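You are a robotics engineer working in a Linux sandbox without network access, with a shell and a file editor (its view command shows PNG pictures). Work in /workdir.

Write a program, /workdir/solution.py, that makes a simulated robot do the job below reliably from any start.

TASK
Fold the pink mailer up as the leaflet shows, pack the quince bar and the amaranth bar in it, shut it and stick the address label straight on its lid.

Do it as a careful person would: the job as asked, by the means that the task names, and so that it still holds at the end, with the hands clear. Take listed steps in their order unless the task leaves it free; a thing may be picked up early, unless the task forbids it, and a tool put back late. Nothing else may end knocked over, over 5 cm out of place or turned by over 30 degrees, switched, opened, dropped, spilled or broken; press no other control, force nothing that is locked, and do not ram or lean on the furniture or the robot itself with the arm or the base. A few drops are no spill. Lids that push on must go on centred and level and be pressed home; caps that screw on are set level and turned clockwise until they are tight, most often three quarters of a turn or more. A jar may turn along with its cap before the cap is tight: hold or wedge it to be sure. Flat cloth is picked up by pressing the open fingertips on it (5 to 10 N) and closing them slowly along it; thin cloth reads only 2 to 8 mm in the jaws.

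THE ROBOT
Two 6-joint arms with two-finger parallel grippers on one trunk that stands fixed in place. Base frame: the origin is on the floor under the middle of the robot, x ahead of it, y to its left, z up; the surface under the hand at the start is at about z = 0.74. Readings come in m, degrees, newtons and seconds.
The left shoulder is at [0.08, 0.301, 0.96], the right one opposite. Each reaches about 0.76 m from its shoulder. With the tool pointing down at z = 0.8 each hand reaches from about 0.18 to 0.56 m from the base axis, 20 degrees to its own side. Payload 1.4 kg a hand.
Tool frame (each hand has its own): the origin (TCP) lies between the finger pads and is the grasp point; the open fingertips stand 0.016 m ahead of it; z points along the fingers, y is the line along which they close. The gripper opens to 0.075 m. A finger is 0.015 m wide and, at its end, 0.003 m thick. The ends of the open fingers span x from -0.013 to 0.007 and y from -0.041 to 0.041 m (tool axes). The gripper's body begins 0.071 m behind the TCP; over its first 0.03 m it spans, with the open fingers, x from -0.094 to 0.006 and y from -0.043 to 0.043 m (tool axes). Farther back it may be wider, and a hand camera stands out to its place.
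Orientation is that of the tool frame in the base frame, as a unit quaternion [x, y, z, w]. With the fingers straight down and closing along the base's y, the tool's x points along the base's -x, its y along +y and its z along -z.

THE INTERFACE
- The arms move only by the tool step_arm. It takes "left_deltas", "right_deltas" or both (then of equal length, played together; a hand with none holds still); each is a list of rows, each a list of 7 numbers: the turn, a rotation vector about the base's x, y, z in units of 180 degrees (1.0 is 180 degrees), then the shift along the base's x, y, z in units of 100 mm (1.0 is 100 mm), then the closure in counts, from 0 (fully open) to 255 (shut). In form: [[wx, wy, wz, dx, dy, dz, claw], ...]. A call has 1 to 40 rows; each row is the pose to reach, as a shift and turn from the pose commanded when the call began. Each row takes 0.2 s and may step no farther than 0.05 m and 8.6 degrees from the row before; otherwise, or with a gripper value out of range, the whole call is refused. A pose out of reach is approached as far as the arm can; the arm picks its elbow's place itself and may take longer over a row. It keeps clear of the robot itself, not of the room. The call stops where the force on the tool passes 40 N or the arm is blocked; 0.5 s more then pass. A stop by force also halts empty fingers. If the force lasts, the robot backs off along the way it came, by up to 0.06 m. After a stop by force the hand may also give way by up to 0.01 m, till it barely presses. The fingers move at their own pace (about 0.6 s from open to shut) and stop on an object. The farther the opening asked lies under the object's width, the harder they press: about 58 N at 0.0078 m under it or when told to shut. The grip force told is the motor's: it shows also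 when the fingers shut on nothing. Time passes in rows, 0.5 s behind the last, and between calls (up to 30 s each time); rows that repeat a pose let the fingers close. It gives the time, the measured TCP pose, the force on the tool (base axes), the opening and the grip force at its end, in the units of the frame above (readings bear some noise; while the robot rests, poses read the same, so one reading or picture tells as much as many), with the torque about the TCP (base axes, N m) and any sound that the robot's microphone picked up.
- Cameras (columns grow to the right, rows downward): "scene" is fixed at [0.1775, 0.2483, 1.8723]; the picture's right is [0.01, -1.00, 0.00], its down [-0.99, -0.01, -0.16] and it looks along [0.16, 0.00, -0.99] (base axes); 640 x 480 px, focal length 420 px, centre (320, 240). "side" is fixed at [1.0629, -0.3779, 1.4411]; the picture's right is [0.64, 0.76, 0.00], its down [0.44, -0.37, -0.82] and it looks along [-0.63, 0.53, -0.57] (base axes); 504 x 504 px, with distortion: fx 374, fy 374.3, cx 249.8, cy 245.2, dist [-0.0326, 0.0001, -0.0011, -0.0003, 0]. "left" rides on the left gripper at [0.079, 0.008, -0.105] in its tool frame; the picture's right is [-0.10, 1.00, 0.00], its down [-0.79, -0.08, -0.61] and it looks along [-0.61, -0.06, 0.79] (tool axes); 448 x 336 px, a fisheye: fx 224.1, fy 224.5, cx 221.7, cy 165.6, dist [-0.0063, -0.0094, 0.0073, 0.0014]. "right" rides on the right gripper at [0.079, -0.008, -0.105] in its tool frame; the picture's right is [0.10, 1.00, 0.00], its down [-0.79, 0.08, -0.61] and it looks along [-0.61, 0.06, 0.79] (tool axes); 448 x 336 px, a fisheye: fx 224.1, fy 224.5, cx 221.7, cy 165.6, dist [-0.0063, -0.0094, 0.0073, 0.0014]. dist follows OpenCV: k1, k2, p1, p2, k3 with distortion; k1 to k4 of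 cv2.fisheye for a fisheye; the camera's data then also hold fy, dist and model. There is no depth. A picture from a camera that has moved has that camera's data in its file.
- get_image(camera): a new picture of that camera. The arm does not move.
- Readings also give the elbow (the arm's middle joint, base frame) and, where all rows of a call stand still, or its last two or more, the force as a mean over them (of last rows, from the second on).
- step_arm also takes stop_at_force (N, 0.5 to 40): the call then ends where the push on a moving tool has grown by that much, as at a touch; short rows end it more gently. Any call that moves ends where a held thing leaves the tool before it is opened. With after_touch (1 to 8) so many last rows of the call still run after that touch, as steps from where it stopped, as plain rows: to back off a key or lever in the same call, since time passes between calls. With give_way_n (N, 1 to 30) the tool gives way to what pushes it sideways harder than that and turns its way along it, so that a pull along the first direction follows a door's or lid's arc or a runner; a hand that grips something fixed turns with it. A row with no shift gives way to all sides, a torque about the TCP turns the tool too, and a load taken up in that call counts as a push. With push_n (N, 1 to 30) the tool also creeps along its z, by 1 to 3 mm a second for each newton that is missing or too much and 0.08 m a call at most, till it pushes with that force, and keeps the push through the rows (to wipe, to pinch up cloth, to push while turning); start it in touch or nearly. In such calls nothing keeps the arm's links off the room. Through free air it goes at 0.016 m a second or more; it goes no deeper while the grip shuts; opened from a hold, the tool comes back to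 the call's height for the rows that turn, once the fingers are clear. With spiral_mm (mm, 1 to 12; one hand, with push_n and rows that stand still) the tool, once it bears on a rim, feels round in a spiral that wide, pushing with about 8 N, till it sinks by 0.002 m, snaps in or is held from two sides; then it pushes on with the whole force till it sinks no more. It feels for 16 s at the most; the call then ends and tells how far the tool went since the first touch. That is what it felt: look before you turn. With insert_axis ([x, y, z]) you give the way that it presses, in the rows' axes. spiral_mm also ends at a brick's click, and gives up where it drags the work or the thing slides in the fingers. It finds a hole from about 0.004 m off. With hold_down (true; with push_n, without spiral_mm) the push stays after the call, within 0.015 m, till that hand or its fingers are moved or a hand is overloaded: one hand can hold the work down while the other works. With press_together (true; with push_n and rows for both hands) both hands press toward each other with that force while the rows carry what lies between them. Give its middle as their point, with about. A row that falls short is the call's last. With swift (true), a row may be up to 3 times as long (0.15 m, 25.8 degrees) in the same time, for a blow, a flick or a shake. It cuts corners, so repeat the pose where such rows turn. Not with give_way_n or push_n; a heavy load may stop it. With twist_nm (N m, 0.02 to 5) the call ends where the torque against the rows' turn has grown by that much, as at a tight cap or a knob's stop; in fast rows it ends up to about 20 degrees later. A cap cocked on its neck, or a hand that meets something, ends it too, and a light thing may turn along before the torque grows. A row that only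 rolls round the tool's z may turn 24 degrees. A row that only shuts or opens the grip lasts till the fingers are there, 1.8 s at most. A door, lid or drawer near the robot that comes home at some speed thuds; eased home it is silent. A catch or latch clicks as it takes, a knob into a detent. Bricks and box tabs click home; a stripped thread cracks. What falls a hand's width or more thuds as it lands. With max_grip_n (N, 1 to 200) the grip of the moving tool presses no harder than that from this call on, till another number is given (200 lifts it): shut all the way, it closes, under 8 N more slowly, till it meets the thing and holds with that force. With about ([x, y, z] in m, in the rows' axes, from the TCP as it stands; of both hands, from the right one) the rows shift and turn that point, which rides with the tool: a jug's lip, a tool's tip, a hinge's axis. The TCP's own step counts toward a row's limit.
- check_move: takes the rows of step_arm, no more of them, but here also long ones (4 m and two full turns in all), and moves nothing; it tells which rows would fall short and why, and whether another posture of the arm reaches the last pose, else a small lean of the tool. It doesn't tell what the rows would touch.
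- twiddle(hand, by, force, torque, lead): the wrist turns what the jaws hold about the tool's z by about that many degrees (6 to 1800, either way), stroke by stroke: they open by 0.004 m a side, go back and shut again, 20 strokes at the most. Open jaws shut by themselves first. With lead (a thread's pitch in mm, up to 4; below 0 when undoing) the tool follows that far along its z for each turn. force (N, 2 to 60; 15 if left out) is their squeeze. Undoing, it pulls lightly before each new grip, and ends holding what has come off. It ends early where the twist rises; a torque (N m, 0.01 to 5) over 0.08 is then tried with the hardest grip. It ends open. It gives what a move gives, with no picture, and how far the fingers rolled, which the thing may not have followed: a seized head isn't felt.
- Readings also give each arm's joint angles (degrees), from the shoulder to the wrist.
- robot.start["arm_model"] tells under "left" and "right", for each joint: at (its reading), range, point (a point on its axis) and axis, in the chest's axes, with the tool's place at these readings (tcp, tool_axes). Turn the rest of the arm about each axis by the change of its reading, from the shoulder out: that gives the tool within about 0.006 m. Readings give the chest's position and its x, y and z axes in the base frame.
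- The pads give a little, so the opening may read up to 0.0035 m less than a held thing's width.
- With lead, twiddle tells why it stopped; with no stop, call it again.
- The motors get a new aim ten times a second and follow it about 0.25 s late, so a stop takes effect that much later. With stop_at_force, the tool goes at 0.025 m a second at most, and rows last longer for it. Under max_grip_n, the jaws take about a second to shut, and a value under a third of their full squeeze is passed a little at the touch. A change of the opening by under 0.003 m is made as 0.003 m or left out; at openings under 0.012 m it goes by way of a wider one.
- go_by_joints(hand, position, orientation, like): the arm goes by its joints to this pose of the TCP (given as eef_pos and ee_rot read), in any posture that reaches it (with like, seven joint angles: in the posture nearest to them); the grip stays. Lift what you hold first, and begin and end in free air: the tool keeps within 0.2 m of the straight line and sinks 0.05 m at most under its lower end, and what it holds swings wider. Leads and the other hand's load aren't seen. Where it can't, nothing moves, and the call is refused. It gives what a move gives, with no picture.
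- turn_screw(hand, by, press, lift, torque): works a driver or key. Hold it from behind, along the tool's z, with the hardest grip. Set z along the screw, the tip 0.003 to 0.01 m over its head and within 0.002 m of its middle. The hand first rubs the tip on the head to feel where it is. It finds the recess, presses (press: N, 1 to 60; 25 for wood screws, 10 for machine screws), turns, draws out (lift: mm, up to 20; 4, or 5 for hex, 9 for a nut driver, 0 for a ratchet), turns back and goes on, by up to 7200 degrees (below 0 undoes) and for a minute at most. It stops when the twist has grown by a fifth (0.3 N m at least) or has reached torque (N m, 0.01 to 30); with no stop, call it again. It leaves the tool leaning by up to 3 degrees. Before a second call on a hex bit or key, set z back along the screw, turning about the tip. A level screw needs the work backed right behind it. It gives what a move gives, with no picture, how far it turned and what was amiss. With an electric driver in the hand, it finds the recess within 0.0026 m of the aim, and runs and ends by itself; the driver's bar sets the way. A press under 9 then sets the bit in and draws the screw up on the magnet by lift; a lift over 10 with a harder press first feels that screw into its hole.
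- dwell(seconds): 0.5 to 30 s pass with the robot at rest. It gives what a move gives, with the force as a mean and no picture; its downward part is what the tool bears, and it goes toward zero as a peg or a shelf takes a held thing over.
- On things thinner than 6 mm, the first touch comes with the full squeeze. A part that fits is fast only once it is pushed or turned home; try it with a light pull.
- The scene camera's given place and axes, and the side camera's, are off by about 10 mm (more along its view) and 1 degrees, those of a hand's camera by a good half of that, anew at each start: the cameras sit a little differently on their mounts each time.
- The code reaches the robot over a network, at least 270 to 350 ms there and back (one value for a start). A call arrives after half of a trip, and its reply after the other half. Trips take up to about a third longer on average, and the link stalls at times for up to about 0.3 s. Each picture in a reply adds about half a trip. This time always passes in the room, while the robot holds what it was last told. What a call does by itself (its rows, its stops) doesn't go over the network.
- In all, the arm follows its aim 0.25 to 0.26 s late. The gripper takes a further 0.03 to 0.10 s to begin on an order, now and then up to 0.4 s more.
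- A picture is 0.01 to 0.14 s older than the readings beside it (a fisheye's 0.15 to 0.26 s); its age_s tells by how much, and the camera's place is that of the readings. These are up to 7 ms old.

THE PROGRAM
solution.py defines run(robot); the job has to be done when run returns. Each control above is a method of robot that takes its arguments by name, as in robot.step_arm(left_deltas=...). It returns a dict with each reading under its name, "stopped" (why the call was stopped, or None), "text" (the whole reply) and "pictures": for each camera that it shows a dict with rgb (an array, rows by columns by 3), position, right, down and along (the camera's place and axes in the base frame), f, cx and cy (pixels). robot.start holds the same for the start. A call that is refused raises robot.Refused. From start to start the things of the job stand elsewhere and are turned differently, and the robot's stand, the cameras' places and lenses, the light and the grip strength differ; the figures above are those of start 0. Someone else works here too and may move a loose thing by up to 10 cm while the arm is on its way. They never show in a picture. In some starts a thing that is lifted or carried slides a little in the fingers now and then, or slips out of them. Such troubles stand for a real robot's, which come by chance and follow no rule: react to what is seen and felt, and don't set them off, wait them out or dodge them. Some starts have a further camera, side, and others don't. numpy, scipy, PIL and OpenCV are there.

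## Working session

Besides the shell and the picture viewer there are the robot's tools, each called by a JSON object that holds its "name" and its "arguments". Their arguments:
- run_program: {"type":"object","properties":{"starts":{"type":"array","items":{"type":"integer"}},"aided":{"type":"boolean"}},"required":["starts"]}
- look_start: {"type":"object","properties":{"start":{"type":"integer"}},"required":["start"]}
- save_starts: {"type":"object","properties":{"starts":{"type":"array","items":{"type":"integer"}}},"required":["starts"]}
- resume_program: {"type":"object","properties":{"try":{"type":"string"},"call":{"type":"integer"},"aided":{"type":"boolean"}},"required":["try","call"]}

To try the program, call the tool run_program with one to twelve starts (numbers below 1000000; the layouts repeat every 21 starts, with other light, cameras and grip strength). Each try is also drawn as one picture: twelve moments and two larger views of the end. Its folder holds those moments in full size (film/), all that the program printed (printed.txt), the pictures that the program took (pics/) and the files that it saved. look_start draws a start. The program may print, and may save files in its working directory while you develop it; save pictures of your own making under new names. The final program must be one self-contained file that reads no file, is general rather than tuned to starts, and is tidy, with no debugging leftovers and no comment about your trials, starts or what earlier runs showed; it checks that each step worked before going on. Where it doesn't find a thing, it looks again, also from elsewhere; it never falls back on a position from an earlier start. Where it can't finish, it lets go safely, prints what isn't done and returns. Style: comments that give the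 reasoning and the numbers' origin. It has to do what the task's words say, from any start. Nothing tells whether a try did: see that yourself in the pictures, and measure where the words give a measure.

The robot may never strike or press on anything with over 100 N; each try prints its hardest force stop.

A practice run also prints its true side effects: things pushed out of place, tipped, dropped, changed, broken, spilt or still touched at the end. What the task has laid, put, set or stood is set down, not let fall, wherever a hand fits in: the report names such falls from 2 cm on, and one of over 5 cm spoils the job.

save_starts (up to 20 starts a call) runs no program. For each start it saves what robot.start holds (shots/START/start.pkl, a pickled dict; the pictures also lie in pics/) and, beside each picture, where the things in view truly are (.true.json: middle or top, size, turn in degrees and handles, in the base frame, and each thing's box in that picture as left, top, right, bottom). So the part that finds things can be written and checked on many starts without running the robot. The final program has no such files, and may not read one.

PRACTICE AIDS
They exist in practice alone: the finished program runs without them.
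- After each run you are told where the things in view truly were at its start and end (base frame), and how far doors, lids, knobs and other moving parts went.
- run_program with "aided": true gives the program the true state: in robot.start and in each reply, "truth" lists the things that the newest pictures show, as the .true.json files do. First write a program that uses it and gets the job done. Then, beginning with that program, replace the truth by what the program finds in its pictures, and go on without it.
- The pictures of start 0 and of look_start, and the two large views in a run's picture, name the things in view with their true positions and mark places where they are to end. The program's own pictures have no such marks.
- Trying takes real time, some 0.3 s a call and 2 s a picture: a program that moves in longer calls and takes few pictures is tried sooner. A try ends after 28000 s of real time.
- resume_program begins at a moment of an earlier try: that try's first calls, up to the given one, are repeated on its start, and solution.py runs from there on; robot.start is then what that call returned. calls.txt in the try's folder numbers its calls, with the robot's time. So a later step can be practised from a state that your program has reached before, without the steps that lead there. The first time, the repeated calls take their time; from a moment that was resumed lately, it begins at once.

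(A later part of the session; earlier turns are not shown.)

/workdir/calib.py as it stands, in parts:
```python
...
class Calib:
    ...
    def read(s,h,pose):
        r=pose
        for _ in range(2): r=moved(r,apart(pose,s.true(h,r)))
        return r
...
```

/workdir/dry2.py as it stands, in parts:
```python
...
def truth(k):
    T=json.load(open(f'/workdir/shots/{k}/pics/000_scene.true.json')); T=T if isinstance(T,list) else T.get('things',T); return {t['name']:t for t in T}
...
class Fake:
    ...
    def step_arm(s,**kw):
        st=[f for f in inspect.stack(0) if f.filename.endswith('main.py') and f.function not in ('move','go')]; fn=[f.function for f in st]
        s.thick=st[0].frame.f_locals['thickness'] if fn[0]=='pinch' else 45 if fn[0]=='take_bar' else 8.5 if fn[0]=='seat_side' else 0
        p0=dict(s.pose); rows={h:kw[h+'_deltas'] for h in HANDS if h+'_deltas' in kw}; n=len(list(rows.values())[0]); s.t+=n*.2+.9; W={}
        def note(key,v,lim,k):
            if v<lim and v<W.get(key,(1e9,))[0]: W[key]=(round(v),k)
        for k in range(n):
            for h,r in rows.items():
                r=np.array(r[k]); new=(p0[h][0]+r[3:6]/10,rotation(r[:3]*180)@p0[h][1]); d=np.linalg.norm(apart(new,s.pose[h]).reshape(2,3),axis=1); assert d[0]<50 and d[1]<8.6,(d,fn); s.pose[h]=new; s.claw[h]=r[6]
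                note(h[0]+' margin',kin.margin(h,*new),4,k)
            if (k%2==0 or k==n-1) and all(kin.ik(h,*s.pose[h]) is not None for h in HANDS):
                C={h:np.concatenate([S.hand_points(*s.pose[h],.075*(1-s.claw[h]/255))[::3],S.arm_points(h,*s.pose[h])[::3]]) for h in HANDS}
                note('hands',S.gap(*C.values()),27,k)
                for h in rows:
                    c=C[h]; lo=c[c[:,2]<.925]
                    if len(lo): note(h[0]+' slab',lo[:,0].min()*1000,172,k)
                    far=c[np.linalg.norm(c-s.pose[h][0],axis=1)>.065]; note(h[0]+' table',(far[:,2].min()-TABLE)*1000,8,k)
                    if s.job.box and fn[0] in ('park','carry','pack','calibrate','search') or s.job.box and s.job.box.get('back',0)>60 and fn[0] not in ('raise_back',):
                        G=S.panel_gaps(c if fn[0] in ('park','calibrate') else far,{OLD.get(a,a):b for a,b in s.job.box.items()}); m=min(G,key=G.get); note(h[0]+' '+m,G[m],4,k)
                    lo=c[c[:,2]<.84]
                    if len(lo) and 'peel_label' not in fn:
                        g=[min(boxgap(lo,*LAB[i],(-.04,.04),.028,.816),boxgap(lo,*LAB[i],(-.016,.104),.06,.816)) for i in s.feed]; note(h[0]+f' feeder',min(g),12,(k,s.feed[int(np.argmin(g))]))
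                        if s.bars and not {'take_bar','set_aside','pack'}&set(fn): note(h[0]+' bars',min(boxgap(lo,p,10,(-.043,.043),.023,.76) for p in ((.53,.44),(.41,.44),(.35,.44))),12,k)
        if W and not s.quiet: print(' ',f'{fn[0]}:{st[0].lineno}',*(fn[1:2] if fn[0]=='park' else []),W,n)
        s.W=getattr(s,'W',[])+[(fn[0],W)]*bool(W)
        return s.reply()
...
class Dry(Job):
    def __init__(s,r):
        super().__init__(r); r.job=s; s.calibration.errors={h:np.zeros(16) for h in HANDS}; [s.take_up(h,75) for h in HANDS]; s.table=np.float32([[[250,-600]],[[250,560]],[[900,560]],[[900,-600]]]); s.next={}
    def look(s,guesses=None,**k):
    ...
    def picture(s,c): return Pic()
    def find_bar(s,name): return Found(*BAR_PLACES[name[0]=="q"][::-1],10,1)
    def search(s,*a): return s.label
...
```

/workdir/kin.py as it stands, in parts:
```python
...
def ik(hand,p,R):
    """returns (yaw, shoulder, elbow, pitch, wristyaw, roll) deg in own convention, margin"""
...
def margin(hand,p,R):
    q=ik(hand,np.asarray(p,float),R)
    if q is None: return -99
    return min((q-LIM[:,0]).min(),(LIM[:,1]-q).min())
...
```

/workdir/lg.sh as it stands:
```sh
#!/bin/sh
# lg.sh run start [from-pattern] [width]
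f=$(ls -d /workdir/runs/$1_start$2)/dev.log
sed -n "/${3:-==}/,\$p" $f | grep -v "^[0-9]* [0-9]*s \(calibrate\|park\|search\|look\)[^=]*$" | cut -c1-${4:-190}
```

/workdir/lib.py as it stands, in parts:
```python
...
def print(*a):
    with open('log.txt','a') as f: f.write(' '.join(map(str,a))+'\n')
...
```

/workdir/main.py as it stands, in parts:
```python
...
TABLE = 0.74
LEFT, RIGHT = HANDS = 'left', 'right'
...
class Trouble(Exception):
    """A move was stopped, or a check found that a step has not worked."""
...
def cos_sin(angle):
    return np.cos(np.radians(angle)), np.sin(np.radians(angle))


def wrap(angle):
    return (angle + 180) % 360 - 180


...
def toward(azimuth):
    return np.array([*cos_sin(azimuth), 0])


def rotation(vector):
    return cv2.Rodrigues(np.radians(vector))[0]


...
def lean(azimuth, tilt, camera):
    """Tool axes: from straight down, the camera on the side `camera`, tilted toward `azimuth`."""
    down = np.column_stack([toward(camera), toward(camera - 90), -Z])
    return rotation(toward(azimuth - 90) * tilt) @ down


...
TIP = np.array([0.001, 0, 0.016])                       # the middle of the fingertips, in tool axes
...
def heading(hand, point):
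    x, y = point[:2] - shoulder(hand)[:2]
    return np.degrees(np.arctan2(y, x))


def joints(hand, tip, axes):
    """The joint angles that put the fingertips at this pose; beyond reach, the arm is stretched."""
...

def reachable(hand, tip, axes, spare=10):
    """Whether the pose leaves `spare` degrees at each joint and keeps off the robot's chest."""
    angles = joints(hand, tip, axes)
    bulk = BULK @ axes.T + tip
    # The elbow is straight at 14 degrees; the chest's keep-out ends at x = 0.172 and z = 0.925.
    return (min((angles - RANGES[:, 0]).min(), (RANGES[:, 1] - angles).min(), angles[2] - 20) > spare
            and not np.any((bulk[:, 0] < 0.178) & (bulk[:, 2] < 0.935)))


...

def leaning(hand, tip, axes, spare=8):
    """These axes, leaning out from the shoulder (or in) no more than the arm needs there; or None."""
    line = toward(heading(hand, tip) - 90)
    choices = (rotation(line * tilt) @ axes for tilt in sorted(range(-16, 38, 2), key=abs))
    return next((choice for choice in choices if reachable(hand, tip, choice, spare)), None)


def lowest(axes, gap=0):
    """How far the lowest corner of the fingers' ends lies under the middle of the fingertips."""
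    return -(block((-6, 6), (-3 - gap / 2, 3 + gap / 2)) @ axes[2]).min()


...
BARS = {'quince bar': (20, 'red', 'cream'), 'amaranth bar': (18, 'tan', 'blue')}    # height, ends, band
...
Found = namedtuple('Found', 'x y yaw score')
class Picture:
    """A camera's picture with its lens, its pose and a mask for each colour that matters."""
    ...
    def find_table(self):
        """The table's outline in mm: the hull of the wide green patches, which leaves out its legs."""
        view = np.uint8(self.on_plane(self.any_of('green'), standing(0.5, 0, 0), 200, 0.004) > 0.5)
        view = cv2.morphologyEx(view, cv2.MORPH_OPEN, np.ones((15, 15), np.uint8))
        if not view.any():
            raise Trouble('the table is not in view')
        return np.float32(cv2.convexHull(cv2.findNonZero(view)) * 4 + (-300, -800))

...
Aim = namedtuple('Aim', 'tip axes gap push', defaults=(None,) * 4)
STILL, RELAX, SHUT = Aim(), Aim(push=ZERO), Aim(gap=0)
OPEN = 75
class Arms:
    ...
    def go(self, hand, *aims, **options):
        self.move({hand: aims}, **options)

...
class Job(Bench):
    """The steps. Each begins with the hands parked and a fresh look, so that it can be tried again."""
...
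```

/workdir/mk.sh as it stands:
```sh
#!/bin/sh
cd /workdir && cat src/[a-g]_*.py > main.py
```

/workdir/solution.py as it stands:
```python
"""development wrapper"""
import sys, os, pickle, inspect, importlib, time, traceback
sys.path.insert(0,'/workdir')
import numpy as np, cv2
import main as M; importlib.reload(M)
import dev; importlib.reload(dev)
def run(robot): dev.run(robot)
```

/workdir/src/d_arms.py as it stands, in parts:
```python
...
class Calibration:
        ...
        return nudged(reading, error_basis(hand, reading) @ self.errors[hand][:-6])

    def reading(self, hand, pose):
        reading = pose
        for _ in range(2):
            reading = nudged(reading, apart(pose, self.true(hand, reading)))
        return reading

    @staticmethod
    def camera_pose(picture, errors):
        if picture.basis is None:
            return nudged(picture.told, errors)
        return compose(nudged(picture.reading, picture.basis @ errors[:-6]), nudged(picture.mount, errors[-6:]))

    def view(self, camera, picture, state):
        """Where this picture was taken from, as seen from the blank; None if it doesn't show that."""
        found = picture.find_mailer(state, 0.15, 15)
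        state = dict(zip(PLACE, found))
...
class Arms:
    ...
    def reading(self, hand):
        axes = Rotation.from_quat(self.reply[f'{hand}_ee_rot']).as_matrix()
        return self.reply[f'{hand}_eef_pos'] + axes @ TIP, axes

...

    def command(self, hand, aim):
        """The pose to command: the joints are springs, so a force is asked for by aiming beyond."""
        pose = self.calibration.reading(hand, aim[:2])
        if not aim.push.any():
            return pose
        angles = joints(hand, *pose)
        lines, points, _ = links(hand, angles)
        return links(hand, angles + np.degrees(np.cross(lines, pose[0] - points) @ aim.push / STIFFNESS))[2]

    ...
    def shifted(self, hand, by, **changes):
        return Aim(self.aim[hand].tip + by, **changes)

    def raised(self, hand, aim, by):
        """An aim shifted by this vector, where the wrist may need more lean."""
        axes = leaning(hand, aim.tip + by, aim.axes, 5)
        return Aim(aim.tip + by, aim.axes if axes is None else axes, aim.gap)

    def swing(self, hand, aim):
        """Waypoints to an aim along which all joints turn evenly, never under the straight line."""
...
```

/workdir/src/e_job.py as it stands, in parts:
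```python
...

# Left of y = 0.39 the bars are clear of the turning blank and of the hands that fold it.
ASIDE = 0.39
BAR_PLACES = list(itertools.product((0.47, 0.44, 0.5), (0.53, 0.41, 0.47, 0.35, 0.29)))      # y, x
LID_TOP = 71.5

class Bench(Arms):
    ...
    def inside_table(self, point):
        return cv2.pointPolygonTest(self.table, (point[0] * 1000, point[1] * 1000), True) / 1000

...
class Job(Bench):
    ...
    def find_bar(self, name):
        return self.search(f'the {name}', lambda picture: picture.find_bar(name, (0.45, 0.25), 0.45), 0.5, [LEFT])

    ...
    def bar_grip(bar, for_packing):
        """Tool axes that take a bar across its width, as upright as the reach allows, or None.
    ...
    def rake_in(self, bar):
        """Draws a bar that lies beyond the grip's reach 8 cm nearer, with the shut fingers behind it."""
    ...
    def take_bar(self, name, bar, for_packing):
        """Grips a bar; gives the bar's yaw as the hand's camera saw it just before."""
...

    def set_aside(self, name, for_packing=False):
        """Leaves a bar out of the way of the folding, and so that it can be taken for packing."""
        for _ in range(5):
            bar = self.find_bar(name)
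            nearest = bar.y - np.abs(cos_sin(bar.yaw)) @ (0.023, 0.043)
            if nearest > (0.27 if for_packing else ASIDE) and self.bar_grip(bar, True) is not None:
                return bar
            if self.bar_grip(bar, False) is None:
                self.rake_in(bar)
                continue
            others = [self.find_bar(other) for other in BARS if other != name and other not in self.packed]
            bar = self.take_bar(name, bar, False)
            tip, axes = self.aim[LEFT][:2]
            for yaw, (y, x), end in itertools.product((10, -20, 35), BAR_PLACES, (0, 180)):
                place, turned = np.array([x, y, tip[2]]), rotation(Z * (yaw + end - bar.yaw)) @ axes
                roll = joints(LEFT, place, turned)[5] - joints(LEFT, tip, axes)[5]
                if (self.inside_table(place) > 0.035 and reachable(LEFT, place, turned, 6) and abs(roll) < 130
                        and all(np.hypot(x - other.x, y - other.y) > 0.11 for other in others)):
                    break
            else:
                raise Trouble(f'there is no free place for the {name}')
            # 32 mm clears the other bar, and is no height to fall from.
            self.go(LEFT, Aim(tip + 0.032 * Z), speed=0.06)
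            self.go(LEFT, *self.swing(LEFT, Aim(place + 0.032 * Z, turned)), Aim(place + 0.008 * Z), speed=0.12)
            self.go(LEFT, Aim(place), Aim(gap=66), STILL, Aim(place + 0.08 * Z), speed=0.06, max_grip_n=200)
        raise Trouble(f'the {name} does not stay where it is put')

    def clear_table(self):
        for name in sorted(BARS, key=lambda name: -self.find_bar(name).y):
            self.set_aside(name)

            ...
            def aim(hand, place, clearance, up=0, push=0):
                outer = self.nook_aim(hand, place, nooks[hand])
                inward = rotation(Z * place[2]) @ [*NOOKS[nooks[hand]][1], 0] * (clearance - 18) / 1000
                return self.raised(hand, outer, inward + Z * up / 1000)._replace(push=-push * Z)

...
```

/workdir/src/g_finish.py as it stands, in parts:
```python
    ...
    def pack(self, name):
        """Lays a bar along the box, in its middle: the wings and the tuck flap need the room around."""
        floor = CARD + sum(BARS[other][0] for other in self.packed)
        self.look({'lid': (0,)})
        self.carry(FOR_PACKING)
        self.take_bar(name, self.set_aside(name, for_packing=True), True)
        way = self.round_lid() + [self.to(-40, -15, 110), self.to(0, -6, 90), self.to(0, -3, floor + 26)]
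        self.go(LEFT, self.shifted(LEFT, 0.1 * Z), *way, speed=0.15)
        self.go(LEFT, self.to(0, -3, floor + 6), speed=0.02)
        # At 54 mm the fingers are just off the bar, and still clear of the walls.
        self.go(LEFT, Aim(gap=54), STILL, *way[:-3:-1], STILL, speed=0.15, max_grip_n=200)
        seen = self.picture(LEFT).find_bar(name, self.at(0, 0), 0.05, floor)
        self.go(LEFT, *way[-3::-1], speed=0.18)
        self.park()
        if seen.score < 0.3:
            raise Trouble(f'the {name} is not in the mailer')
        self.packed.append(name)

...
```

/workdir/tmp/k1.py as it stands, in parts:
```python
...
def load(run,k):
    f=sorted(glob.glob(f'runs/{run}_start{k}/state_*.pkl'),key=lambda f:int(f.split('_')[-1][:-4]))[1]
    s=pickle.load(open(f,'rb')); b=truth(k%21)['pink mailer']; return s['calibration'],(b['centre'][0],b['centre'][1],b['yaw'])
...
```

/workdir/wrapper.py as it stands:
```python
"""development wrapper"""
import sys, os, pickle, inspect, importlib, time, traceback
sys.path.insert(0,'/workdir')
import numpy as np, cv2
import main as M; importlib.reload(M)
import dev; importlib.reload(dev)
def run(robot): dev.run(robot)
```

```bash
cd /workdir && cat > tmp/b1.py <<'E'
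import sys; sys.path.insert(0,'/workdir')
from dry2 import *
def grip(bar,L):
    tip = np.array([bar.x, bar.y, TABLE + 0.006])
    ends = sorted((bar.yaw, bar.yaw + 180), key=lambda end: abs(wrap(end - heading(LEFT, tip))))
    for (tilt, across), end in itertools.product(L, ends):
        axes = rotation(toward(end) * across) @ lean(end, tilt, end + 180)
        if all(reachable(LEFT, tip + Z * up, axes, 6) for up in (0, 0.08)): return tilt,across
L=sorted(itertools.product((12, 0, -12, 22, -22, 32,42), (0, 4,-4,8, -8, 12,-12,15, -15)), key=lambda a: abs(a[0] - 8) + 5 * abs(a[1]))
for k in range(21):
    T=truth(k); print(k,[(round(T[n]['centre'][0]*1000),round(T[n]['centre'][1]*1000),round(T[n]['yaw']),grip(Found(*T[n]['centre'][:2],T[n]['yaw'],1),L)) for n in ('quince bar','amaranth bar')],[(n[:10],np.round(np.array(T[n]['centre'])*1000).astype(int).tolist()) for n in T if not n.startswith('pink') and 'bar' not in n and 'label' not in n])
E
python tmp/b1.py | cut -c1-200
```

```text
0 [(501, 560, 117, (12, 0)), (365, 464, -1, (12, 0))] []
1 [(437, 374, -72, (12, 0)), (633, 421, -158, (32, 0))] []
2 [(354, 323, 17, (12, 0)), (543, 259, -116, (12, 0))] []
3 [(337, 348, 28, (12, 0)), (329, 177, 139, (12, 0))] []
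4 [(430, 295, -56, (12, 0)), (327, 413, 65, (12, 0))] []
5 [(472, 348, 98, (12, 0)), (599, 293, 46, (22, 0))] []
6 [(385, 225, -33, (12, 0)), (594, 404, -8, (22, 0))] []
7 [(322, 277, -74, (12, 0)), (496, 159, 127, (12, 0))] []
8 [(397, 309, 22, (12, 0)), (545, 482, 68, (12, 0))] []
9 [(361, 405, -94, (12, 0)), (473, 439, 123, (12, 0))] []
10 [(443, 288, -122, (12, 0)), (416, 423, 52, (12, 0))] []
11 [(481, 251, -13, (12, 0)), (573, 327, 91, (12, 0))] []
12 [(262, 407, -26, (-12, 0)), (571, 442, 79, (22, 0))] []
13 [(555, 185, 86, (12, 0)), (488, 308, 176, (12, 0))] []
14 [(365, 343, 52, (12, 0)), (493, 356, -22, (12, 0))] []
15 [(458, 380, -76, (12, 0)), (332, 301, -16, (12, 0))] []
16 [(597, 409, 10, (22, 0)), (432, 157, -62, (12, 0))] []
17 [(671, 196, 145, (42, 0)), (598, 357, 78, (-12, 0))] []
18 [(335, 393, 37, (12, 0)), (504, 317, -98, (12, 0))] []
19 [(580, 257, 10, (12, 0)), (540, 380, 137, (12, 0))] []
20 [(281, 288, 5, (-12, 0)), (500, 307, 135, (12, 0))] []
```

```bash
cd /workdir && python - <<'E'
p='src/e_job.py'; s=open(p).read()
s=s.replace('''# Left of y = 0.39 the bars are clear of the turning blank and of the hands that fold it.
ASIDE = 0.39
BAR_PLACES = list(itertools.product((0.47, 0.44, 0.5), (0.53, 0.41, 0.47, 0.35, 0.29)))      # y, x
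''','''# Left of y = 0.385 the bars are clear of the turning blank and of the hands that fold it. Their places
# there begin at both ends of the reach, so that the first bar leaves room for the second.
ASIDE = 0.385
BAR_PLACES = [(x / 100, y) for x in (53, 40, 55, 38, 51, 42, 36, 34, 32, 30, 49, 44) for y in (0.47, 0.45, 0.43, 0.5)]
''')
s=s.replace('''        tip = np.array([bar.x, bar.y, TABLE + 0.006])
        leans = [(12, 0)] if for_packing else sorted(
            itertools.product((12, 0, -12, 22, -22, 32), (0, 8, -8, 15, -15)), key=lambda a: abs(a[0] - 8) + 3 * abs(a[1]))
        ends = sorted((bar.yaw, bar.yaw + 180), key=lambda end: abs(wrap(end - heading(LEFT, tip))))
        for (tilt, across), end in itertools.product(leans, ends):
''','''        tip = np.array([bar.x, bar.y, TABLE + 0.006])
        leans = [(0, 12)] if for_packing else itertools.product((0, 7, -7), (12, 0, -12, 22, -22, 32, 42))
        ends = sorted((bar.yaw, bar.yaw + 180), key=lambda end: abs(wrap(end - heading(LEFT, tip))))
        for (across, tilt), end in itertools.product(leans, ends):
''')
s=s.replace('''        tip = np.array([bar.x, bar.y, TABLE + 0.006])
        self.go(LEFT, Aim(tip + 0.03 * Z, rotation(Z * turn) @ axes), Aim(tip), speed=0.07)
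''','''        tip = np.array([bar.x, bar.y, TABLE + max(0.006, lowest(axes, OPEN) + 0.003)])
        self.go(LEFT, Aim(tip + 0.03 * Z, rotation(Z * turn) @ axes), Aim(tip), speed=0.07)
''')
old=s[s.index("    def set_aside(self"):s.index("    def clear_table")]
new='''    def free_place(self, bar, held, others):
        """Where the hand that holds this bar at the aim `held` can lay it aside, and take it again."""
        for yaw, (x, y), end in itertools.product((0, 20, -20), BAR_PLACES, (0, 180)):
            there = Aim(np.array([x, y, held.tip[2]]), rotation(Z * (yaw + end - bar.yaw)) @ held.axes)
            roll = joints(LEFT, *there[:2])[5] - joints(LEFT, *held[:2])[5]
            if (self.inside_table((x, y)) > 0.028 and abs(roll) < 130 and reachable(LEFT, *there[:2], 6)
                    and all(np.hypot(x - other.x, y - other.y) > 0.108 for other in others)
                    and self.lies_aside(Found(x + 0.01, y - 0.015, yaw, 1), ASIDE)):
                return there
        raise Trouble('there is no free place for a bar')

    def lies_aside(self, bar, limit):
        nearest = bar.y - np.abs(cos_sin(bar.yaw)) @ (0.023, 0.043)
        return nearest > limit and self.bar_grip(bar, True) is not None

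    def set_aside(self, name, limit=ASIDE):
        """Leaves a bar left of y = limit, and so that it can be taken for packing."""
        for _ in range(5):
            bar = self.find_bar(name)
            if self.lies_aside(bar, limit):
                return bar
            if self.bar_grip(bar, False) is None:
                self.rake_in(bar)
                continue
            others = [self.find_bar(other) for other in BARS if other != name and other not in self.packed]
            bar = self.take_bar(name, bar, False)
            place, axes = self.free_place(bar, self.aim[LEFT], others)[:2]
            # 32 mm clears the other bar, and is no height to fall from.
            self.go(LEFT, self.shifted(LEFT, 0.032 * Z), speed=0.06)
            self.go(LEFT, *self.swing(LEFT, Aim(place + 0.032 * Z, axes)), Aim(place + 0.008 * Z), speed=0.12)
            self.go(LEFT, Aim(place), Aim(gap=66), STILL, Aim(place + 0.08 * Z), speed=0.06, max_grip_n=200)
        raise Trouble(f'the {name} does not stay where it is put')

'''
s=s.replace(old,new); open(p,'w').write(s)
p='src/g_finish.py'; s=open(p).read()
s=s.replace("self.set_aside(name, for_packing=True)","self.set_aside(name, 0.27)"); open(p,'w').write(s)
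p='dry2.py'; s=open(p).read()
s=s.replace("np.zeros(16)","np.zeros(19)").replace('Found(*BAR_PLACES[name[0]=="q"][::-1],10,1)','Found(*BAR_PLACES[4*(name[0]=="q")],0,1)'); open(p,'w').write(s)
E
./mk.sh; cat > tmp/b2.py <<'E'
import sys,pickle; sys.path.insert(0,'/workdir')
from dry2 import *
j=Dry(Fake())
for k in range(21):
    T=truth(k); st=pickle.load(open(f'shots/{k}/start.pkl','rb')); tb=Picture(st['pictures']['scene']).find_table(); out=[]
    for shrink in (0,12):
        j.table=tb+np.float32([shrink,-shrink]); B={n:Found(*T[n]['centre'][:2],T[n]['yaw'],1) for n in BARS}; o=[]
        for n in sorted(BARS,key=lambda n:-B[n].y):
            b=B[n]
            if j.lies_aside(b,ASIDE): o.append('ok'); continue
            try: a=j.free_place(b,Aim(np.array([b.x,b.y,TABLE+.006]),j.bar_grip(b,False)),[B[m] for m in B if m!=n])
            except Trouble: o.append('FAIL'); continue
            B[n]=Found(*a.tip[:2],0,1); o.append(tuple(np.round(a.tip[:2]*100).astype(int).tolist()))
        out.append(o)
    print(k,*out)
E
python tmp/b2.py
```

```text
0 ['ok', 'ok'] ['ok', 'ok']
1 [(53, 47), (40, 47)] [(53, 47), (40, 47)]
2 [(53, 47), (40, 47)] [(53, 47), (40, 47)]
3 [(53, 47), (40, 47)] [(53, 47), (40, 47)]
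4 [(53, 47), (40, 47)] [(53, 47), (40, 47)]
5 [(53, 47), (40, 47)] [(53, 47), (40, 47)]
6 [(53, 47), (40, 47)] [(53, 47), (40, 47)]
7 [(53, 47), (40, 47)] [(53, 47), (40, 47)]
8 ['ok', (40, 47)] ['ok', (40, 47)]
9 ['ok', (38, 50)] ['ok', (38, 50)]
10 [(53, 47), (40, 47)] [(53, 47), (40, 47)]
11 [(53, 47), (40, 47)] [(53, 47), (40, 47)]
12 [(40, 47), 'FAIL'] [(40, 47), 'FAIL']
13 [(53, 45), (40, 43)] [(53, 43), (40, 43)]
14 [(53, 47), (40, 47)] [(53, 47), (40, 47)]
15 [(53, 47), (40, 47)] [(53, 47), (40, 47)]
16 [(53, 47), (40, 47)] [(53, 47), (40, 47)]
17 [(44, 47), (55, 47)] ['FAIL', (53, 47)]
18 [(53, 47), (40, 47)] [(53, 47), (40, 47)]
19 [(53, 47), (40, 47)] [(53, 47), (40, 47)]
20 [(53, 47), (40, 47)] [(53, 47), (40, 45)]
```

```bash
cd /workdir && cat > tmp/b3.py <<'E'
import sys,pickle; sys.path.insert(0,'/workdir')
from dry2 import *
xs=np.arange(.24,.62,.02); print('      ',' '.join(f'{x*100:3.0f}' for x in xs))
for y in (.42,.45,.48,.52):
    print(y,'  ',' '.join(''.join('x' if Job.bar_grip(Found(x,y,a,1),True) is not None else '.' for a in (-20,0,30)) for x in xs))
for t in (-12,22,32,42):
  print(t,'  ',' '.join(''.join('x' if reachable(LEFT,np.array([x,.46,.746]),lean(a,t,a+180),6) else '.' for a in (-20,0,30)) for x in xs))
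E
python tmp/b3.py
```

```text
        24  26  28  30  32  34  36  38  40  42  44  46  48  50  52  54  56  58  60
0.42    ... ... ... ... xxx xxx xxx xxx xxx xxx xxx xxx xxx xxx xxx xxx xxx ... ...
0.45    ... ... ... ... xxx xxx xxx xxx xxx xxx xxx xxx xxx xxx xxx xxx xxx ... ...
0.48    ... ... ... ... xxx xxx xxx xxx xxx xxx xxx xxx xxx xxx xxx xxx ... ... ...
0.52    ... ... ... ... xxx xxx xxx xxx xxx xxx xxx xxx xxx xxx xxx ... ... ... ...
-12    ... xxx xxx xxx xxx xxx xxx xxx xxx xxx xxx xxx x.. ... ... ... ... ... ...
22    ... ... ... ... ... xxx xxx xxx xxx xxx xxx xxx xxx xxx xxx xxx xxx xxx xxx
32    ... ... ... ... ... ..x xxx xxx xxx xxx xxx xxx xxx xxx xxx xxx xxx xxx xxx
42    ... ... ... ... ... ... xxx xxx xxx xxx xxx xxx xxx xxx xxx xxx xxx xxx xxx
```

```bash
cd /workdir && cat > tmp/b4.py <<'E'
import sys,pickle; sys.path.insert(0,'/workdir')
from dry2 import *
for k in (12,17,13,7,16,18,20):
    st=pickle.load(open(f'shots/{k}/start.pkl','rb')); tb=Picture(st['pictures']['scene']).find_table(); print(k,cv2.approxPolyDP(tb,8,True)[:,0].astype(int).tolist())
T=truth(12); b=Found(*T['amaranth bar']['centre'][:2],79,1); a=Job.bar_grip(b,False); print(np.round(a,2), joints(LEFT,np.array([b.x,b.y,.746]),a))
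E
python tmp/b4.py
```

```text
12 [[672, 544], [308, 528], [244, 512], [204, 376], [204, -108], [288, -404], [348, -496], [608, -500], [896, -372], [900, 216]]
17 [[800, 560], [432, 552], [400, 432], [388, -628], [1084, -636], [1084, 96]]
13 [[992, -708], [992, -48], [844, 476], [308, 476], [304, -708], [752, -724]]
7 [[696, 544], [236, 536], [240, -640], [372, -640], [928, -204], [924, 308]]
16 [[980, -628], [980, -24], [944, 548], [340, 544], [288, 448], [288, -524], [300, -596], [384, -640]]
18 [[764, 544], [268, 548], [248, -656], [648, -800], [720, -800], [956, -668], [964, 52]]
20 [[600, 544], [544, 544], [216, 468], [208, 452], [204, -636], [216, -648], [876, -656], [900, -644], [900, 132]]
[[ 0.19  0.98  0.04]
 [ 0.96 -0.19  0.2 ]
 [ 0.21  0.   -0.98]] [  7.08686195  64.06827625  59.78349982  52.37275033  11.39887771
 108.46380201]
```

```bash
cd /workdir && sed -i 's/(12, 0, -12, 22, -22, 32, 42))/(12, 22, 0, 32, -12, 42, -22))/; s/for x in (53, 40, 55, 38, 51, 42, 36, 34, 32, 30, 49, 44)/for x in (53, 40, 54, 38, 51, 42, 36, 34, 32, 49, 44, 46)/' src/e_job.py && ./mk.sh && python tmp/b2.py | grep -v "^[0-9]* \[(53, 47), (40, 47)\] \[(53, 47), (40, 47)\]"; cp wrapper.py solution.py
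```

```text
0 ['ok', 'ok'] ['ok', 'ok']
8 ['ok', (40, 47)] ['ok', (40, 47)]
9 ['ok', (38, 50)] ['ok', (38, 50)]
13 [(53, 45), (40, 43)] [(53, 43), (40, 43)]
17 [(53, 47), 'FAIL'] [(53, 47), 'FAIL']
20 [(53, 47), (40, 47)] [(53, 47), (40, 45)]
```

{"name": "run_program", "arguments": {"starts": [2,17], "aided": true}}

```text
start 2: the program ran to its end; ended at 259 s after 116 calls; force stops 0; side effects: none; picture: runs/077_start2/film.png
truly, at the start (base frame, m): pink mailer middle [0.375, -0.019, 0.741], turned -68.0 degrees; quince bar middle [0.354, 0.323, 0.75], turned 17.0 degrees; pink mailer inside top [0.378, -0.018, 0.743], turned -68.0 degrees; amaranth bar middle [0.543, 0.259, 0.749], turned -116.0 degrees; address label middle [0.458, -0.297, 0.815], turned -123.0 degrees; pink mailer front wall middle [0.296, -0.051, 0.741], turned to 0.0 degrees (shut 90.0, open 0.0); pink mailer right front ear middle [0.337, -0.15, 0.741], turned to -0.0 degrees (shut 90.0, open 0.0); pink mailer left inner wall middle [0.301, 0.163, 0.741], turned to -0.0 degrees (shut 90.0, open 0.0); pink mailer left wall top middle [0.315, 0.129, 0.741], turned to -0.0 degrees (shut 90.0, open 0.0); pink mailer right outer wall middle [0.421, -0.133, 0.741], turned to -0.0 degrees (shut 90.0, open 0.0); pink mailer left outer wall middle [0.329, 0.094, 0.741], turned to -0.0 degrees (shut 90.0, open 0.0); pink mailer right wall top middle [0.435, -0.167, 0.741], turned to -0.0 degrees (shut 90.0, open 0.0); pink mailer left back ear middle [0.412, 0.112, 0.741], turned to 0.0 degrees (shut 90.0, open 0.0); pink mailer left front ear middle [0.256, 0.049, 0.741], turned to -0.0 degrees (shut 90.0, open 0.0); pink mailer right inner wall middle [0.448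, -0.201, 0.741], turned to -0.0 degrees (shut 90.0, open 0.0); pink mailer right back ear middle [0.493, -0.088, 0.741], turned to 0.0 degrees (shut 90.0, open 0.0)
truly, at the end (base frame, m): pink mailer middle [0.389, 0.076, 0.742], turned -2.0 degrees; quince bar middle [0.54, 0.469, 0.75], turned 1.0 degrees; pink mailer inside top [0.389, 0.08, 0.743], turned -2.0 degrees; amaranth bar middle [0.409, 0.469, 0.749], turned -179.0 degrees; address label middle [0.458, -0.297, 0.815], turned -123.0 degrees; pink mailer tuck flap middle [0.396, 0.325, 0.742], turned to 0.0 degrees (shut 90.0, open 0.0); pink mailer left lid wing middle [0.292, 0.247, 0.742], turned to 0.0 degrees (shut 90.0, open 0.0); label feeder middle [0.494, -0.321, 0.777], turned -123.0 degrees; pink mailer lid middle [0.394, 0.245, 0.742], turned to 0.0 degrees (shut 90.0, open 0.0)
truly, parts that move: pink mailer front wall turns from 90 (shut) to 0 (open) degrees: 0 at the start, 0 to 0.1 on the way, 0.1 at the end; pink mailer right front ear turns from 90 (shut) to 0 (open) degrees: -0 at the start, -0 to -0 on the way, 0 at the end; pink mailer left inner wall turns from 90 (shut) to 0 (open) degrees: -0 at the start, -0 to -0 on the way, 0 at the end; pink mailer left wall top turns from 90 (shut) to 0 (open) degrees: -0 at the start, -0 to -0 on the way, -0 at the end; pink mailer right outer wall turns from 90 (shut) to 0 (open) degrees: -0 at the start, -0 to 0.1 on the way, 0 at the end; pink mailer left outer wall turns from 90 (shut) to 0 (open) degrees: -0 at the start, -0.1 to 0.4 on the way, -0.1 at the end; pink mailer right wall top turns from 90 (shut) to 0 (open) degrees: -0 at the start, -0 to 0.3 on the way, 0.3 at the end; pink mailer left back ear turns from 90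 (shut) to 0 (open) degrees: 0 at the start, -0.4 to 0 on the way, 0 at the end
Not done: start the folds; raise the back wall; raise the front wall; fold the ears; fold the left side wall; fold the right side wall; pack the quince bar; pack the amaranth bar; fold the right wing; fold the left wing; shut the lid; stick the label on

start 17: the program ran to its end; ended at 97 s after 55 calls; force stops 0; side effects: none; picture: runs/077_start17/film.png
truly, at the start (base frame, m): pink mailer middle [0.504, -0.013, 0.741], turned 136.0 degrees; quince bar middle [0.671, 0.196, 0.75], turned 145.0 degrees; pink mailer inside top [0.501, -0.016, 0.743], turned 136.0 degrees; amaranth bar middle [0.598, 0.357, 0.749], turned 78.0 degrees; address label middle [0.459, -0.403, 0.815], turned -80.0 degrees; pink mailer right lid wing middle [0.313, -0.062, 0.741], turned to 0.0 degrees (shut 90.0, open 0.0); pink mailer tuck flap middle [0.33, -0.191, 0.741], turned to -0.0 degrees (shut 90.0, open 0.0); pink mailer lid middle [0.386, -0.134, 0.741], turned to -0.0 degrees (shut 90.0, open 0.0); pink mailer right back ear middle [0.369, 0.002, 0.741], turned to 0.0 degrees (shut 90.0, open 0.0); pink mailer right inner wall middle [0.364, 0.124, 0.741], turned to -0.0 degrees (shut 90.0, open 0.0); pink mailer back wall middle [0.444, -0.074, 0.741], turned to -0.0 degrees (shut 90.0, open 0.0); pink mailer right wall top middle [0.39, 0.099, 0.741], turned to -0.0 degrees (shut 90.0, open 0.0); pink mailer right outer wall middle [0.417, 0.073, 0.741], turned to -0.0 degrees (shut 90.0, open 0.0); pink mailer left lid wing middle [0.459, -0.205, 0.741], turned to 0.0 degrees (shut 90.0, open 0.0); pink mailer right front ear middle [0.486, 0.122, 0.741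], turned to -0.0 degrees (shut 90.0, open 0.0); pink mailer left back ear middle [0.522, -0.148, 0.741], turned to 0.0 degrees (shut 90.0, open 0.0)
truly, at the end (base frame, m): pink mailer middle [0.504, -0.013, 0.741], turned 136.0 degrees; quince bar middle [0.671, 0.196, 0.75], turned 145.0 degrees; pink mailer inside top [0.501, -0.016, 0.743], turned 136.0 degrees; amaranth bar middle [0.598, 0.357, 0.749], turned 78.0 degrees; address label middle [0.459, -0.403, 0.815], turned -80.0 degrees; pink mailer right front ear middle [0.486, 0.122, 0.741], turned to -0.0 degrees (shut 90.0, open 0.0); leaflet middle [0.891, 0.285, 0.873], turned -83.0 degrees; pink mailer right inner wall middle [0.364, 0.124, 0.741], turned to -0.0 degrees (shut 90.0, open 0.0); pink mailer right wall top middle [0.39, 0.099, 0.741], turned to -0.0 degrees (shut 90.0, open 0.0); pink mailer front wall middle [0.564, 0.048, 0.741], turned to 0.0 degrees (shut 90.0, open 0.0); pink mailer right outer wall middle [0.417, 0.073, 0.741], turned to -0.0 degrees (shut 90.0, open 0.0); label feeder middle [0.502, -0.395, 0.777], turned -80.0 degrees; pink mailer tuck flap middle [0.33, -0.191, 0.741], turned to -0.0 degrees (shut 90.0, open 0.0); pink mailer left front ear middle [0.64, -0.028, 0.741], turned to -0.0 degrees (shut 90.0, open 0.0); pink mailer right back ear middle [0.369, 0.002, 0.741], turned to 0.0 degrees (shut 90.0, open 0.0)
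truly, parts that move: pink mailer right lid wing turns from 90 (shut) to 0 (open) degrees: 0 at the start, 0 to 0 on the way, 0 at the end; pink mailer tuck flap turns from 90 (shut) to 0 (open) degrees: -0 at the start, -0 to -0 on the way, -0 at the end; pink mailer lid turns from 90 (shut) to 0 (open) degrees: -0 at the start, -0 to -0 on the way, -0 at the end; pink mailer right back ear turns from 90 (shut) to 0 (open) degrees: 0 at the start, 0 to 0 on the way, 0 at the end; pink mailer right inner wall turns from 90 (shut) to 0 (open) degrees: -0 at the start, -0 to -0 on the way, -0 at the end; pink mailer back wall turns from 90 (shut) to 0 (open) degrees: -0 at the start, -0 to -0 on the way, -0 at the end; pink mailer right wall top turns from 90 (shut) to 0 (open) degrees: -0 at the start, -0 to -0 on the way, -0 at the end; pink mailer right outer wall turns from 90 (shut) to 0 (open) degrees: -0 at the start, -0 to -0 on the way, -0 at the end
Trouble while trying to set the bars aside: a pose was out of reach
Trouble while backing off: a pose was out of reach
Trouble while backing off: a pose was out of reach
Trouble while trying to set the bars aside: a pose was out of reach
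Trouble while backing off: a pose was out of reach
Trouble while backing off: a pose was out of reach
Trouble while backing off: a pose was out of reach
Not done: set the bars aside; bring the blank within reach; start the folds; raise the back wall; raise the front wall; fold the ears; fold the left side wall; fold the right side wall; pack the quince bar; pack the amaranth bar; fold the right wing; fold the left wing; shut the lid; stick the label on
```

```bash
cd /workdir && ./lg.sh 077 2 "== bring" 170 | head -50; echo; ./lg.sh 077 17 "== set" 170 | head -30; grep -n "" runs/077_start17/calls.txt | sed -n 33,42p | cut -c1-400
```

```text
== bring the blank within reach (call 53)
   look {'x': 373, 'y': -21, 'yaw': -69} true (375, -19, -68) {}
55 119s bring_blank:1149 R[158,-64,15]w0f1 
56 124s bring_blank:1149 L[-145,73,15]w0f2 
   look {'x': 373, 'y': -21, 'yaw': -69} true (375, -19, -68) {}
58 127s bring_blank:1152 L[-146,73,-1]w0f5 R[156,-64,2]w0f9 
59 136s bring_blank:1153 L[-178,-62,0]w0f6 R[67,95,0]w0f23 box=(371,38,-14)
60 137s bring_blank:1153 L[-182,-61,0]w0f7 R[63,97,-1]w0f21 box=(371,40,-13)
61 139s bring_blank:1154 L[-210,-68,19]w0f1 R[32,162,21]w0f2 box=(381,64,-4)
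62 140s bring_blank:1157 R[32,161,100]w0f5 
64 147s bring_blank:1157 L[-211,-67,100]w0f3 
   look {'x': 381, 'y': 61, 'yaw': -5} true (381, 64, -4) {}
67 158s bring_blank:1149 R[-146,-80,15]w0f3 
68 165s bring_blank:1149 L[151,68,15]w0f4 
   look {'x': 381, 'y': 62, 'yaw': -5} true (381, 64, -4) {}
70 168s bring_blank:1152 L[148,69,-2]w0f7 R[-148,-83,-2]w0f4 
71 171s bring_blank:1153 L[139,80,-2]w0f8 R[-132,-58,0]w0f4 box=(390,72,-3)
72 173s bring_blank:1154 L[145,101,21]w0f4 R[-139,-66,19]w0f2 box=(389,76,-2)
73 174s bring_blank:1157 L[144,102,101]w0f10 
75 179s bring_blank:1157 R[-141,-65,100]w0f2 
   look {'x': 389, 'y': 73, 'yaw': -2} true (389, 76, -2) {}
   calibrated [387.0, 73.8, -1.8] true (389, 76, -2) views 28

== set the bars aside (call 29)
   found the quince bar [670.0, 184.0, -35.0, 97.0]
   found the amaranth bar [601.0, 346.0, 77.0, 71.0]
   found the amaranth bar [601.0, 346.0, 77.0, 71.0]
   found the quince bar [670.0, 184.0, -35.0, 97.0]
34 66s take_bar:1009<set_aside L[240,-336,101]w75f2 REACH 
   TROUBLE a pose was out of reach [] 721
   BACK OFF
35 68s back_off:924 L[236,-340,105]w75f2 R[-157,588,209]w75f4 
36 69s back_off:930 L[234,-339,116]w75f3 REACH 
   BACK OFF
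37 71s back_off:924 L[239,-334,107]w75f3 R[-157,588,209]w75f3 
38 72s back_off:930 L[236,-334,121]w75f3 REACH 
   BACK OFF
39 73s back_off:924 L[240,-329,115]w75f4 R[-157,588,209]w75f2 
40 75s back_off:930 L[231,-325,151]w75f5 
41 76s back_off:930 R[-157,588,209]w75f2 
43 81s settle:762<back_off 
44 82s settle:762<back_off 
   found the quince bar [670.0, 184.0, -35.0, 97.0]
   found the amaranth bar [601.0, 346.0, 77.0, 70.0]
   found the amaranth bar [601.0, 345.0, 77.0, 70.0]
   found the quince bar [670.0, 184.0, -35.0, 97.0]
49 88s take_bar:1009<set_aside L[237,-339,109]w75f4 REACH 
   TROUBLE a pose was out of reach [] 721
   BACK OFF
50 90s back_off:924 L[237,-338,103]w75f4 R[-158,588,210]w75f1 
51 91s back_off:930 L[234,-338,117]w75f3 REACH 
   BACK OFF
52 93s back_off:924 L[236,-336,115]w75f4 R[-158,588,210]w75f1 
33:33 61.7 s get_image
34:34 66.1 s step_arm
35:35 67.7 s step_arm
36:36 69.0 s step_arm
37:37 70.6 s step_arm
38:38 71.9 s step_arm
39:39 73.3 s step_arm
40:40 75.0 s step_arm
41:41 76.3 s step_arm
42:42 79.6 s step_arm
```

```bash
cd /workdir && cat > tmp/b5.py <<'E'
import sys,pickle; sys.path.insert(0,'/workdir')
from dry2 import *
np.set_printoptions(precision=1,suppress=True,linewidth=200)
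s=pickle.load(open('runs/077_start17/state_29.pkl','rb')); C=s['calibration']; print(C.errors[LEFT])
b=Found(.601,.346,77,1); a=Job.bar_grip(b,False); tip=np.array([b.x,b.y,.826]); print(np.round(a*100), joints(LEFT,tip,a), joints(LEFT,*C.reading(LEFT,(tip,a))))
import kin,inspect; print(inspect.getsource(kin.margin)); r=C.reading(LEFT,(tip,a)); print(kin.ik(LEFT,r[0]-r[1]@TIP,r[1]))
E
python tmp/b5.py; grep -rh "out of reach" runs/0[0-9][0-9]_start*/*.txt runs/0*/dev.log 2>/dev/null | cut -c1-250 | sort | uniq -c | sort -rn | head -5
```

```text
[  0.   -0.3  -2.3  -2.3  -0.9  -3.3   0.    0.3   0.1   0.2 -11.1   1.2  -2.4   0.9  -0.3 -14.8  -0.4  -0.1  -0.2]
[[-19. -97.  12.]
 [-83.  22.  52.]
 [-53.   0. -85.]] [ -1.2  69.8  27.9  75.   31.2 -76.1] [ -1.3  77.4  13.8  85.   32.1 -72.9]
def margin(hand,p,R):
    q=ik(hand,np.asarray(p,float),R)
    if q is None: return -99
    return min((q-LIM[:,0]).min(),(LIM[:,1]-q).min())

None
      5 Trouble while backing off: a pose was out of reach
      3 Trouble while trying to bring the blank within reach: a pose was out of reach
      3    TROUBLE a pose was out of reach [] 701
      2 Trouble while trying to set the bars aside: a pose was out of reach
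      2   note: ['right hand out of reach, approached as far as the arm can: row 1 (row 1: the arm would meet the other arm; short by 0.004 m and 0.0 degrees)']
```

```bash
cd /workdir && python - <<'E'
import re
p='src/a_geometry.py'; s=open(p).read()
s=s.replace("def reachable(hand, tip, axes, spare=10):","def in_range(hand, tip, axes, spare):")
old=s[s.index("def leaning("):s.index("def lowest(")]
s=s.replace(old,''); open(p,'w').write(s)
p='src/d_arms.py'; s=open(p).read()
s=s.replace('''    def command(self, hand, aim):''','''    def reachable(self, hand, tip, axes, spare=10):
        # The limits hold for the pose as it is commanded; the first test only saves time.
        return (in_range(hand, tip, axes, spare - 6)
                and in_range(hand, *self.calibration.reading(hand, (tip, axes)), spare))

    def leaning(self, hand, tip, axes, spare=8):
        """These axes, leaning out from the shoulder (or in) no more than the arm needs there; or None."""
        line = toward(heading(hand, tip) - 90)
        choices = (rotation(line * tilt) @ axes for tilt in sorted(range(-16, 38, 2), key=abs))
        return next((choice for choice in choices if self.reachable(hand, tip, choice, spare)), None)

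    def command(self, hand, aim):''')
s=s.replace("axes = leaning(","axes = self.leaning("); open(p,'w').write(s)
for p in ('src/e_job.py','src/f_fold.py','src/g_finish.py'):
    s=open(p).read()
    s=re.sub(r'(?<![\w.])reachable\(','self.reachable(',s); s=re.sub(r'(?<![\w.])leaning\(','self.leaning(',s)
    s=s.replace("    @staticmethod\n    def bar_grip(bar, for_packing):","    def bar_grip(self, bar, for_packing):")
    open(p,'w').write(s)
p='dry2.py'; s=open(p).read()
s=s.replace("note(h[0]+' margin',kin.margin(h,*new),4,k)","note(h[0]+' margin',kin.margin(h,*new),4,k); note(h[0]+' elbow',joints(h,new[0]+new[1]@TIP,new[1])[2],48,k)")
open(p,'w').write(s)
E
./mk.sh; grep -n "reachable(" main.py | grep -v "self.reachable\|def "; python tmp/b2.py | grep -v "^[0-9]* \[(53, 47), (40, 47)\] \[(53, 47), (40, 47)\]"; python dry2.py; echo; python dry2.py 0.037 0 0 | cut -c1-150;  cat tmp/s1.py | head -30
```

```text
0 ['ok', 'ok'] ['ok', 'ok']
8 ['ok', (40, 47)] ['ok', (40, 47)]
9 ['ok', (38, 50)] ['ok', (38, 50)]
13 [(53, 45), (40, 43)] [(53, 43), (40, 43)]
17 [(53, 47), 'FAIL'] [(53, 47), 'FAIL']
20 [(53, 47), (40, 47)] [(53, 47), (40, 45)]
  pin:1180 {'r table': (3, 7)} 8
  raise_front:1322 {'l lid': (-1, 34)} 35
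  pin:1180 {'l lid': (-1, 7)} 8
  raise_front:1330 {'l lid': (-1, 2)} 22
  carry:1236 {'r wingL': (0, 10)} 11
  pin:1180 {'l front': (-1, 6)} 8
  turn_in_ears:1361 {'r feeder': (10, (2, 0))} 6
  turn_in_ears:1363 {'r wingR': (-1, 14)} 15
  turn_in_ears:1365 {'r wingR': (-1, 0)} 10
  pin:1180 {'r fearR': (-1, 6)} 8
  turn_in_ears:1363 {'l wingL': (1, 14)} 15
  turn_in_ears:1365 {'l wingL': (0, 0)} 10
  square_back:1374 {'l wingL': (0, 8)} 9
  square_back:1376 {'l wingL': (2, 2)} 4
  square_back:1377 {'l wingL': (1, 0)} 9
  fold_ears:1398 {'r front': (-1, 0)} 16
  carry:1236 {'r tuck': (-1, 16)} 17
  pack:1511 {'l lid': (3, 2)} 9
  pack:1511 {'l lid': (3, 2)} 8
  fold_wing:1541 {'r tuck': (-1, 4)} 6
  fold_wing:1543 {'r tuck': (-1, 0)} 15
  pinch:1206 {'r wingR': (2, 4)} 9
  fold_wing:1541 {'l tuck': (-1, 4)} 6
  fold_wing:1543 {'l tuck': (-1, 0)} 15
  fold_wing:1545 {'r wingR': (2, 2)} 15
  shut_lid:1591 {'l tuck': (-1, 6), 'l lid': (-1, 8)} 9
  shut_lid:1591 {'l lid': (-1, 4)} 5
  shut_lid:1594 {'l tuck': (-1, 6), 'l wingL': (-1, 2), 'l lid': (-1, 4)} 24
  shut_lid:1604 {'l tuck': (-1, 22)} 23
  shut_lid:1614 {'l tuck': (-1, 5)} 6
  park:760 shut_lid {'l wingL': (-1, 2)} 22
time 809.8999999999994

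  start_folds:1259 {'r elbow': (41, 26)} 30
  start_folds:1265 {'r elbow': (47, 7)} 10
  start_folds:1269 {'r elbow': (33, 13)} 14
  start_folds:1273 {'r elbow': (32, 1)} 7
  pin:1180 {'r table': (2, 7)} 8
  raise_back:1309 {'r table': (7, 0)} 12
  raise_front:1322 {'l lid': (-1, 36)} 37
  pin:1180 {'l lid': (-1, 7)} 8
  overfold:1191 {'hands': (27, 1)} 2
  raise_front:1330 {'l lid': (-1, 2)} 22
  carry:1234 {'r elbow': (45, 32)} 35
  pin:1180 {'l front': (-1, 6)} 8
  turn_in_ears:1361 {'r feeder': (10, (2, 0))} 6
  turn_in_ears:1363 {'r wingR': (-1, 14)} 15
  turn_in_ears:1365 {'r wingR': (-1, 0)} 10
  pin:1180 {'r fearR': (-1, 6)} 8
  turn_in_ears:1363 {'l wingL': (1, 14)} 15
  turn_in_ears:1365 {'l wingL': (0, 0)} 10
  square_back:1374 {'l wingL': (0, 8)} 9
  square_back:1376 {'l wingL': (2, 2)} 4
  square_back:1377 {'l wingL': (1, 0)} 9
  fold_ears:1398 {'r front': (-1, 0)} 16
  carry:1236 {'r tuck': (-1, 16)} 17
  pack:1511 {'l lid': (3, 2)} 9
  pack:1511 {'l lid': (3, 2)} 8
  fold_wing:1541 {'r tuck': (-1, 4)} 6
  fold_wing:1543 {'r tuck': (-1, 0)} 15
  pinch:1206 {'r wingR': (2, 4)} 9
  fold_wing:1541 {'l tuck': (-1, 4)} 6
  fold_wing:1543 {'l tuck': (-1, 0)} 15
  fold_wing:1545 {'r wingR': (2, 2)} 15
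  shut_lid:1591 {'l tuck': (-1, 6), 'l lid': (-1, 8)} 9
  shut_lid:1591 {'l lid': (-1, 4)} 5
  shut_lid:1594 {'l tuck': (-1, 6), 'l wingL': (-1, 2), 'l lid': (-1, 4)} 24
  shut_lid:1604 {'l tuck': (-1, 22)} 23
  shut_lid:1614 {'l tuck': (-1, 5)} 6
  park:760 shut_lid {'l wingL': (-1, 2)} 22
time 811.2999999999994
import sys; sys.path.insert(0,'/workdir')
from dry2 import *
from multiprocessing import Pool
EDGE=[260,310,260,260,260,310,260,210,310,210,260,310,210,310,260,210,310,360,260,310,210]
def one(a):
    k,e,yaw=a; T=truth(k)
    r=Fake(); j=Dry(r); j.park(); r.quiet=True; r.bars=False; r.feed=[k]; j.table=np.float32([[[e,-600]],[[e,560]],[[900,560]],[[900,-600]]])
    b=T['pink mailer']; j.box=dict(x=b['centre'][0],y=b['centre'][1],yaw=b['yaw'] if yaw is None else yaw); j.label=Found(*LAB[k][0][:2],LAB[k][1],1); j.calibrate=lambda n:None
    L=[]; o=j.plan_stroke; last=[None]
    def look():
        if last[0] is not None: j.box['yaw']-=np.clip(j.box['yaw']-last[0],-4,4)
        last[0]=j.box['yaw']
    j.look=look
    def ps(*a): import time; t=time.time(); w,n=o(*a); L.append((round(time.time()-t),len(w),round(w[-1][0]*1000),round(w[-1][2]))); return w,n
    j.plan_stroke=ps
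    try: j.bring_blank()
    except Trouble as t: L.append(str(t)[:30])
    W={}
    for f,w in getattr(r,'W',[]):
        for a,v in w.items(): W[a]=min(W.get(a,999),v[0])
    return f"{k} {e} {round(b['yaw'] if yaw is None else yaw)} {L[:5]+L[5:][-1:]} {W}".replace(', ',',')
if __name__=='__main__':
    A=[(k,EDGE[k],None) for k in range(21)]+[(17,360,y) for y in range(-175,180,25)]+[(13,310,y) for y in (-150,-125,125,149)]
    with Pool(8) as p: print(*p.map(one,A,1),sep='\n')
```

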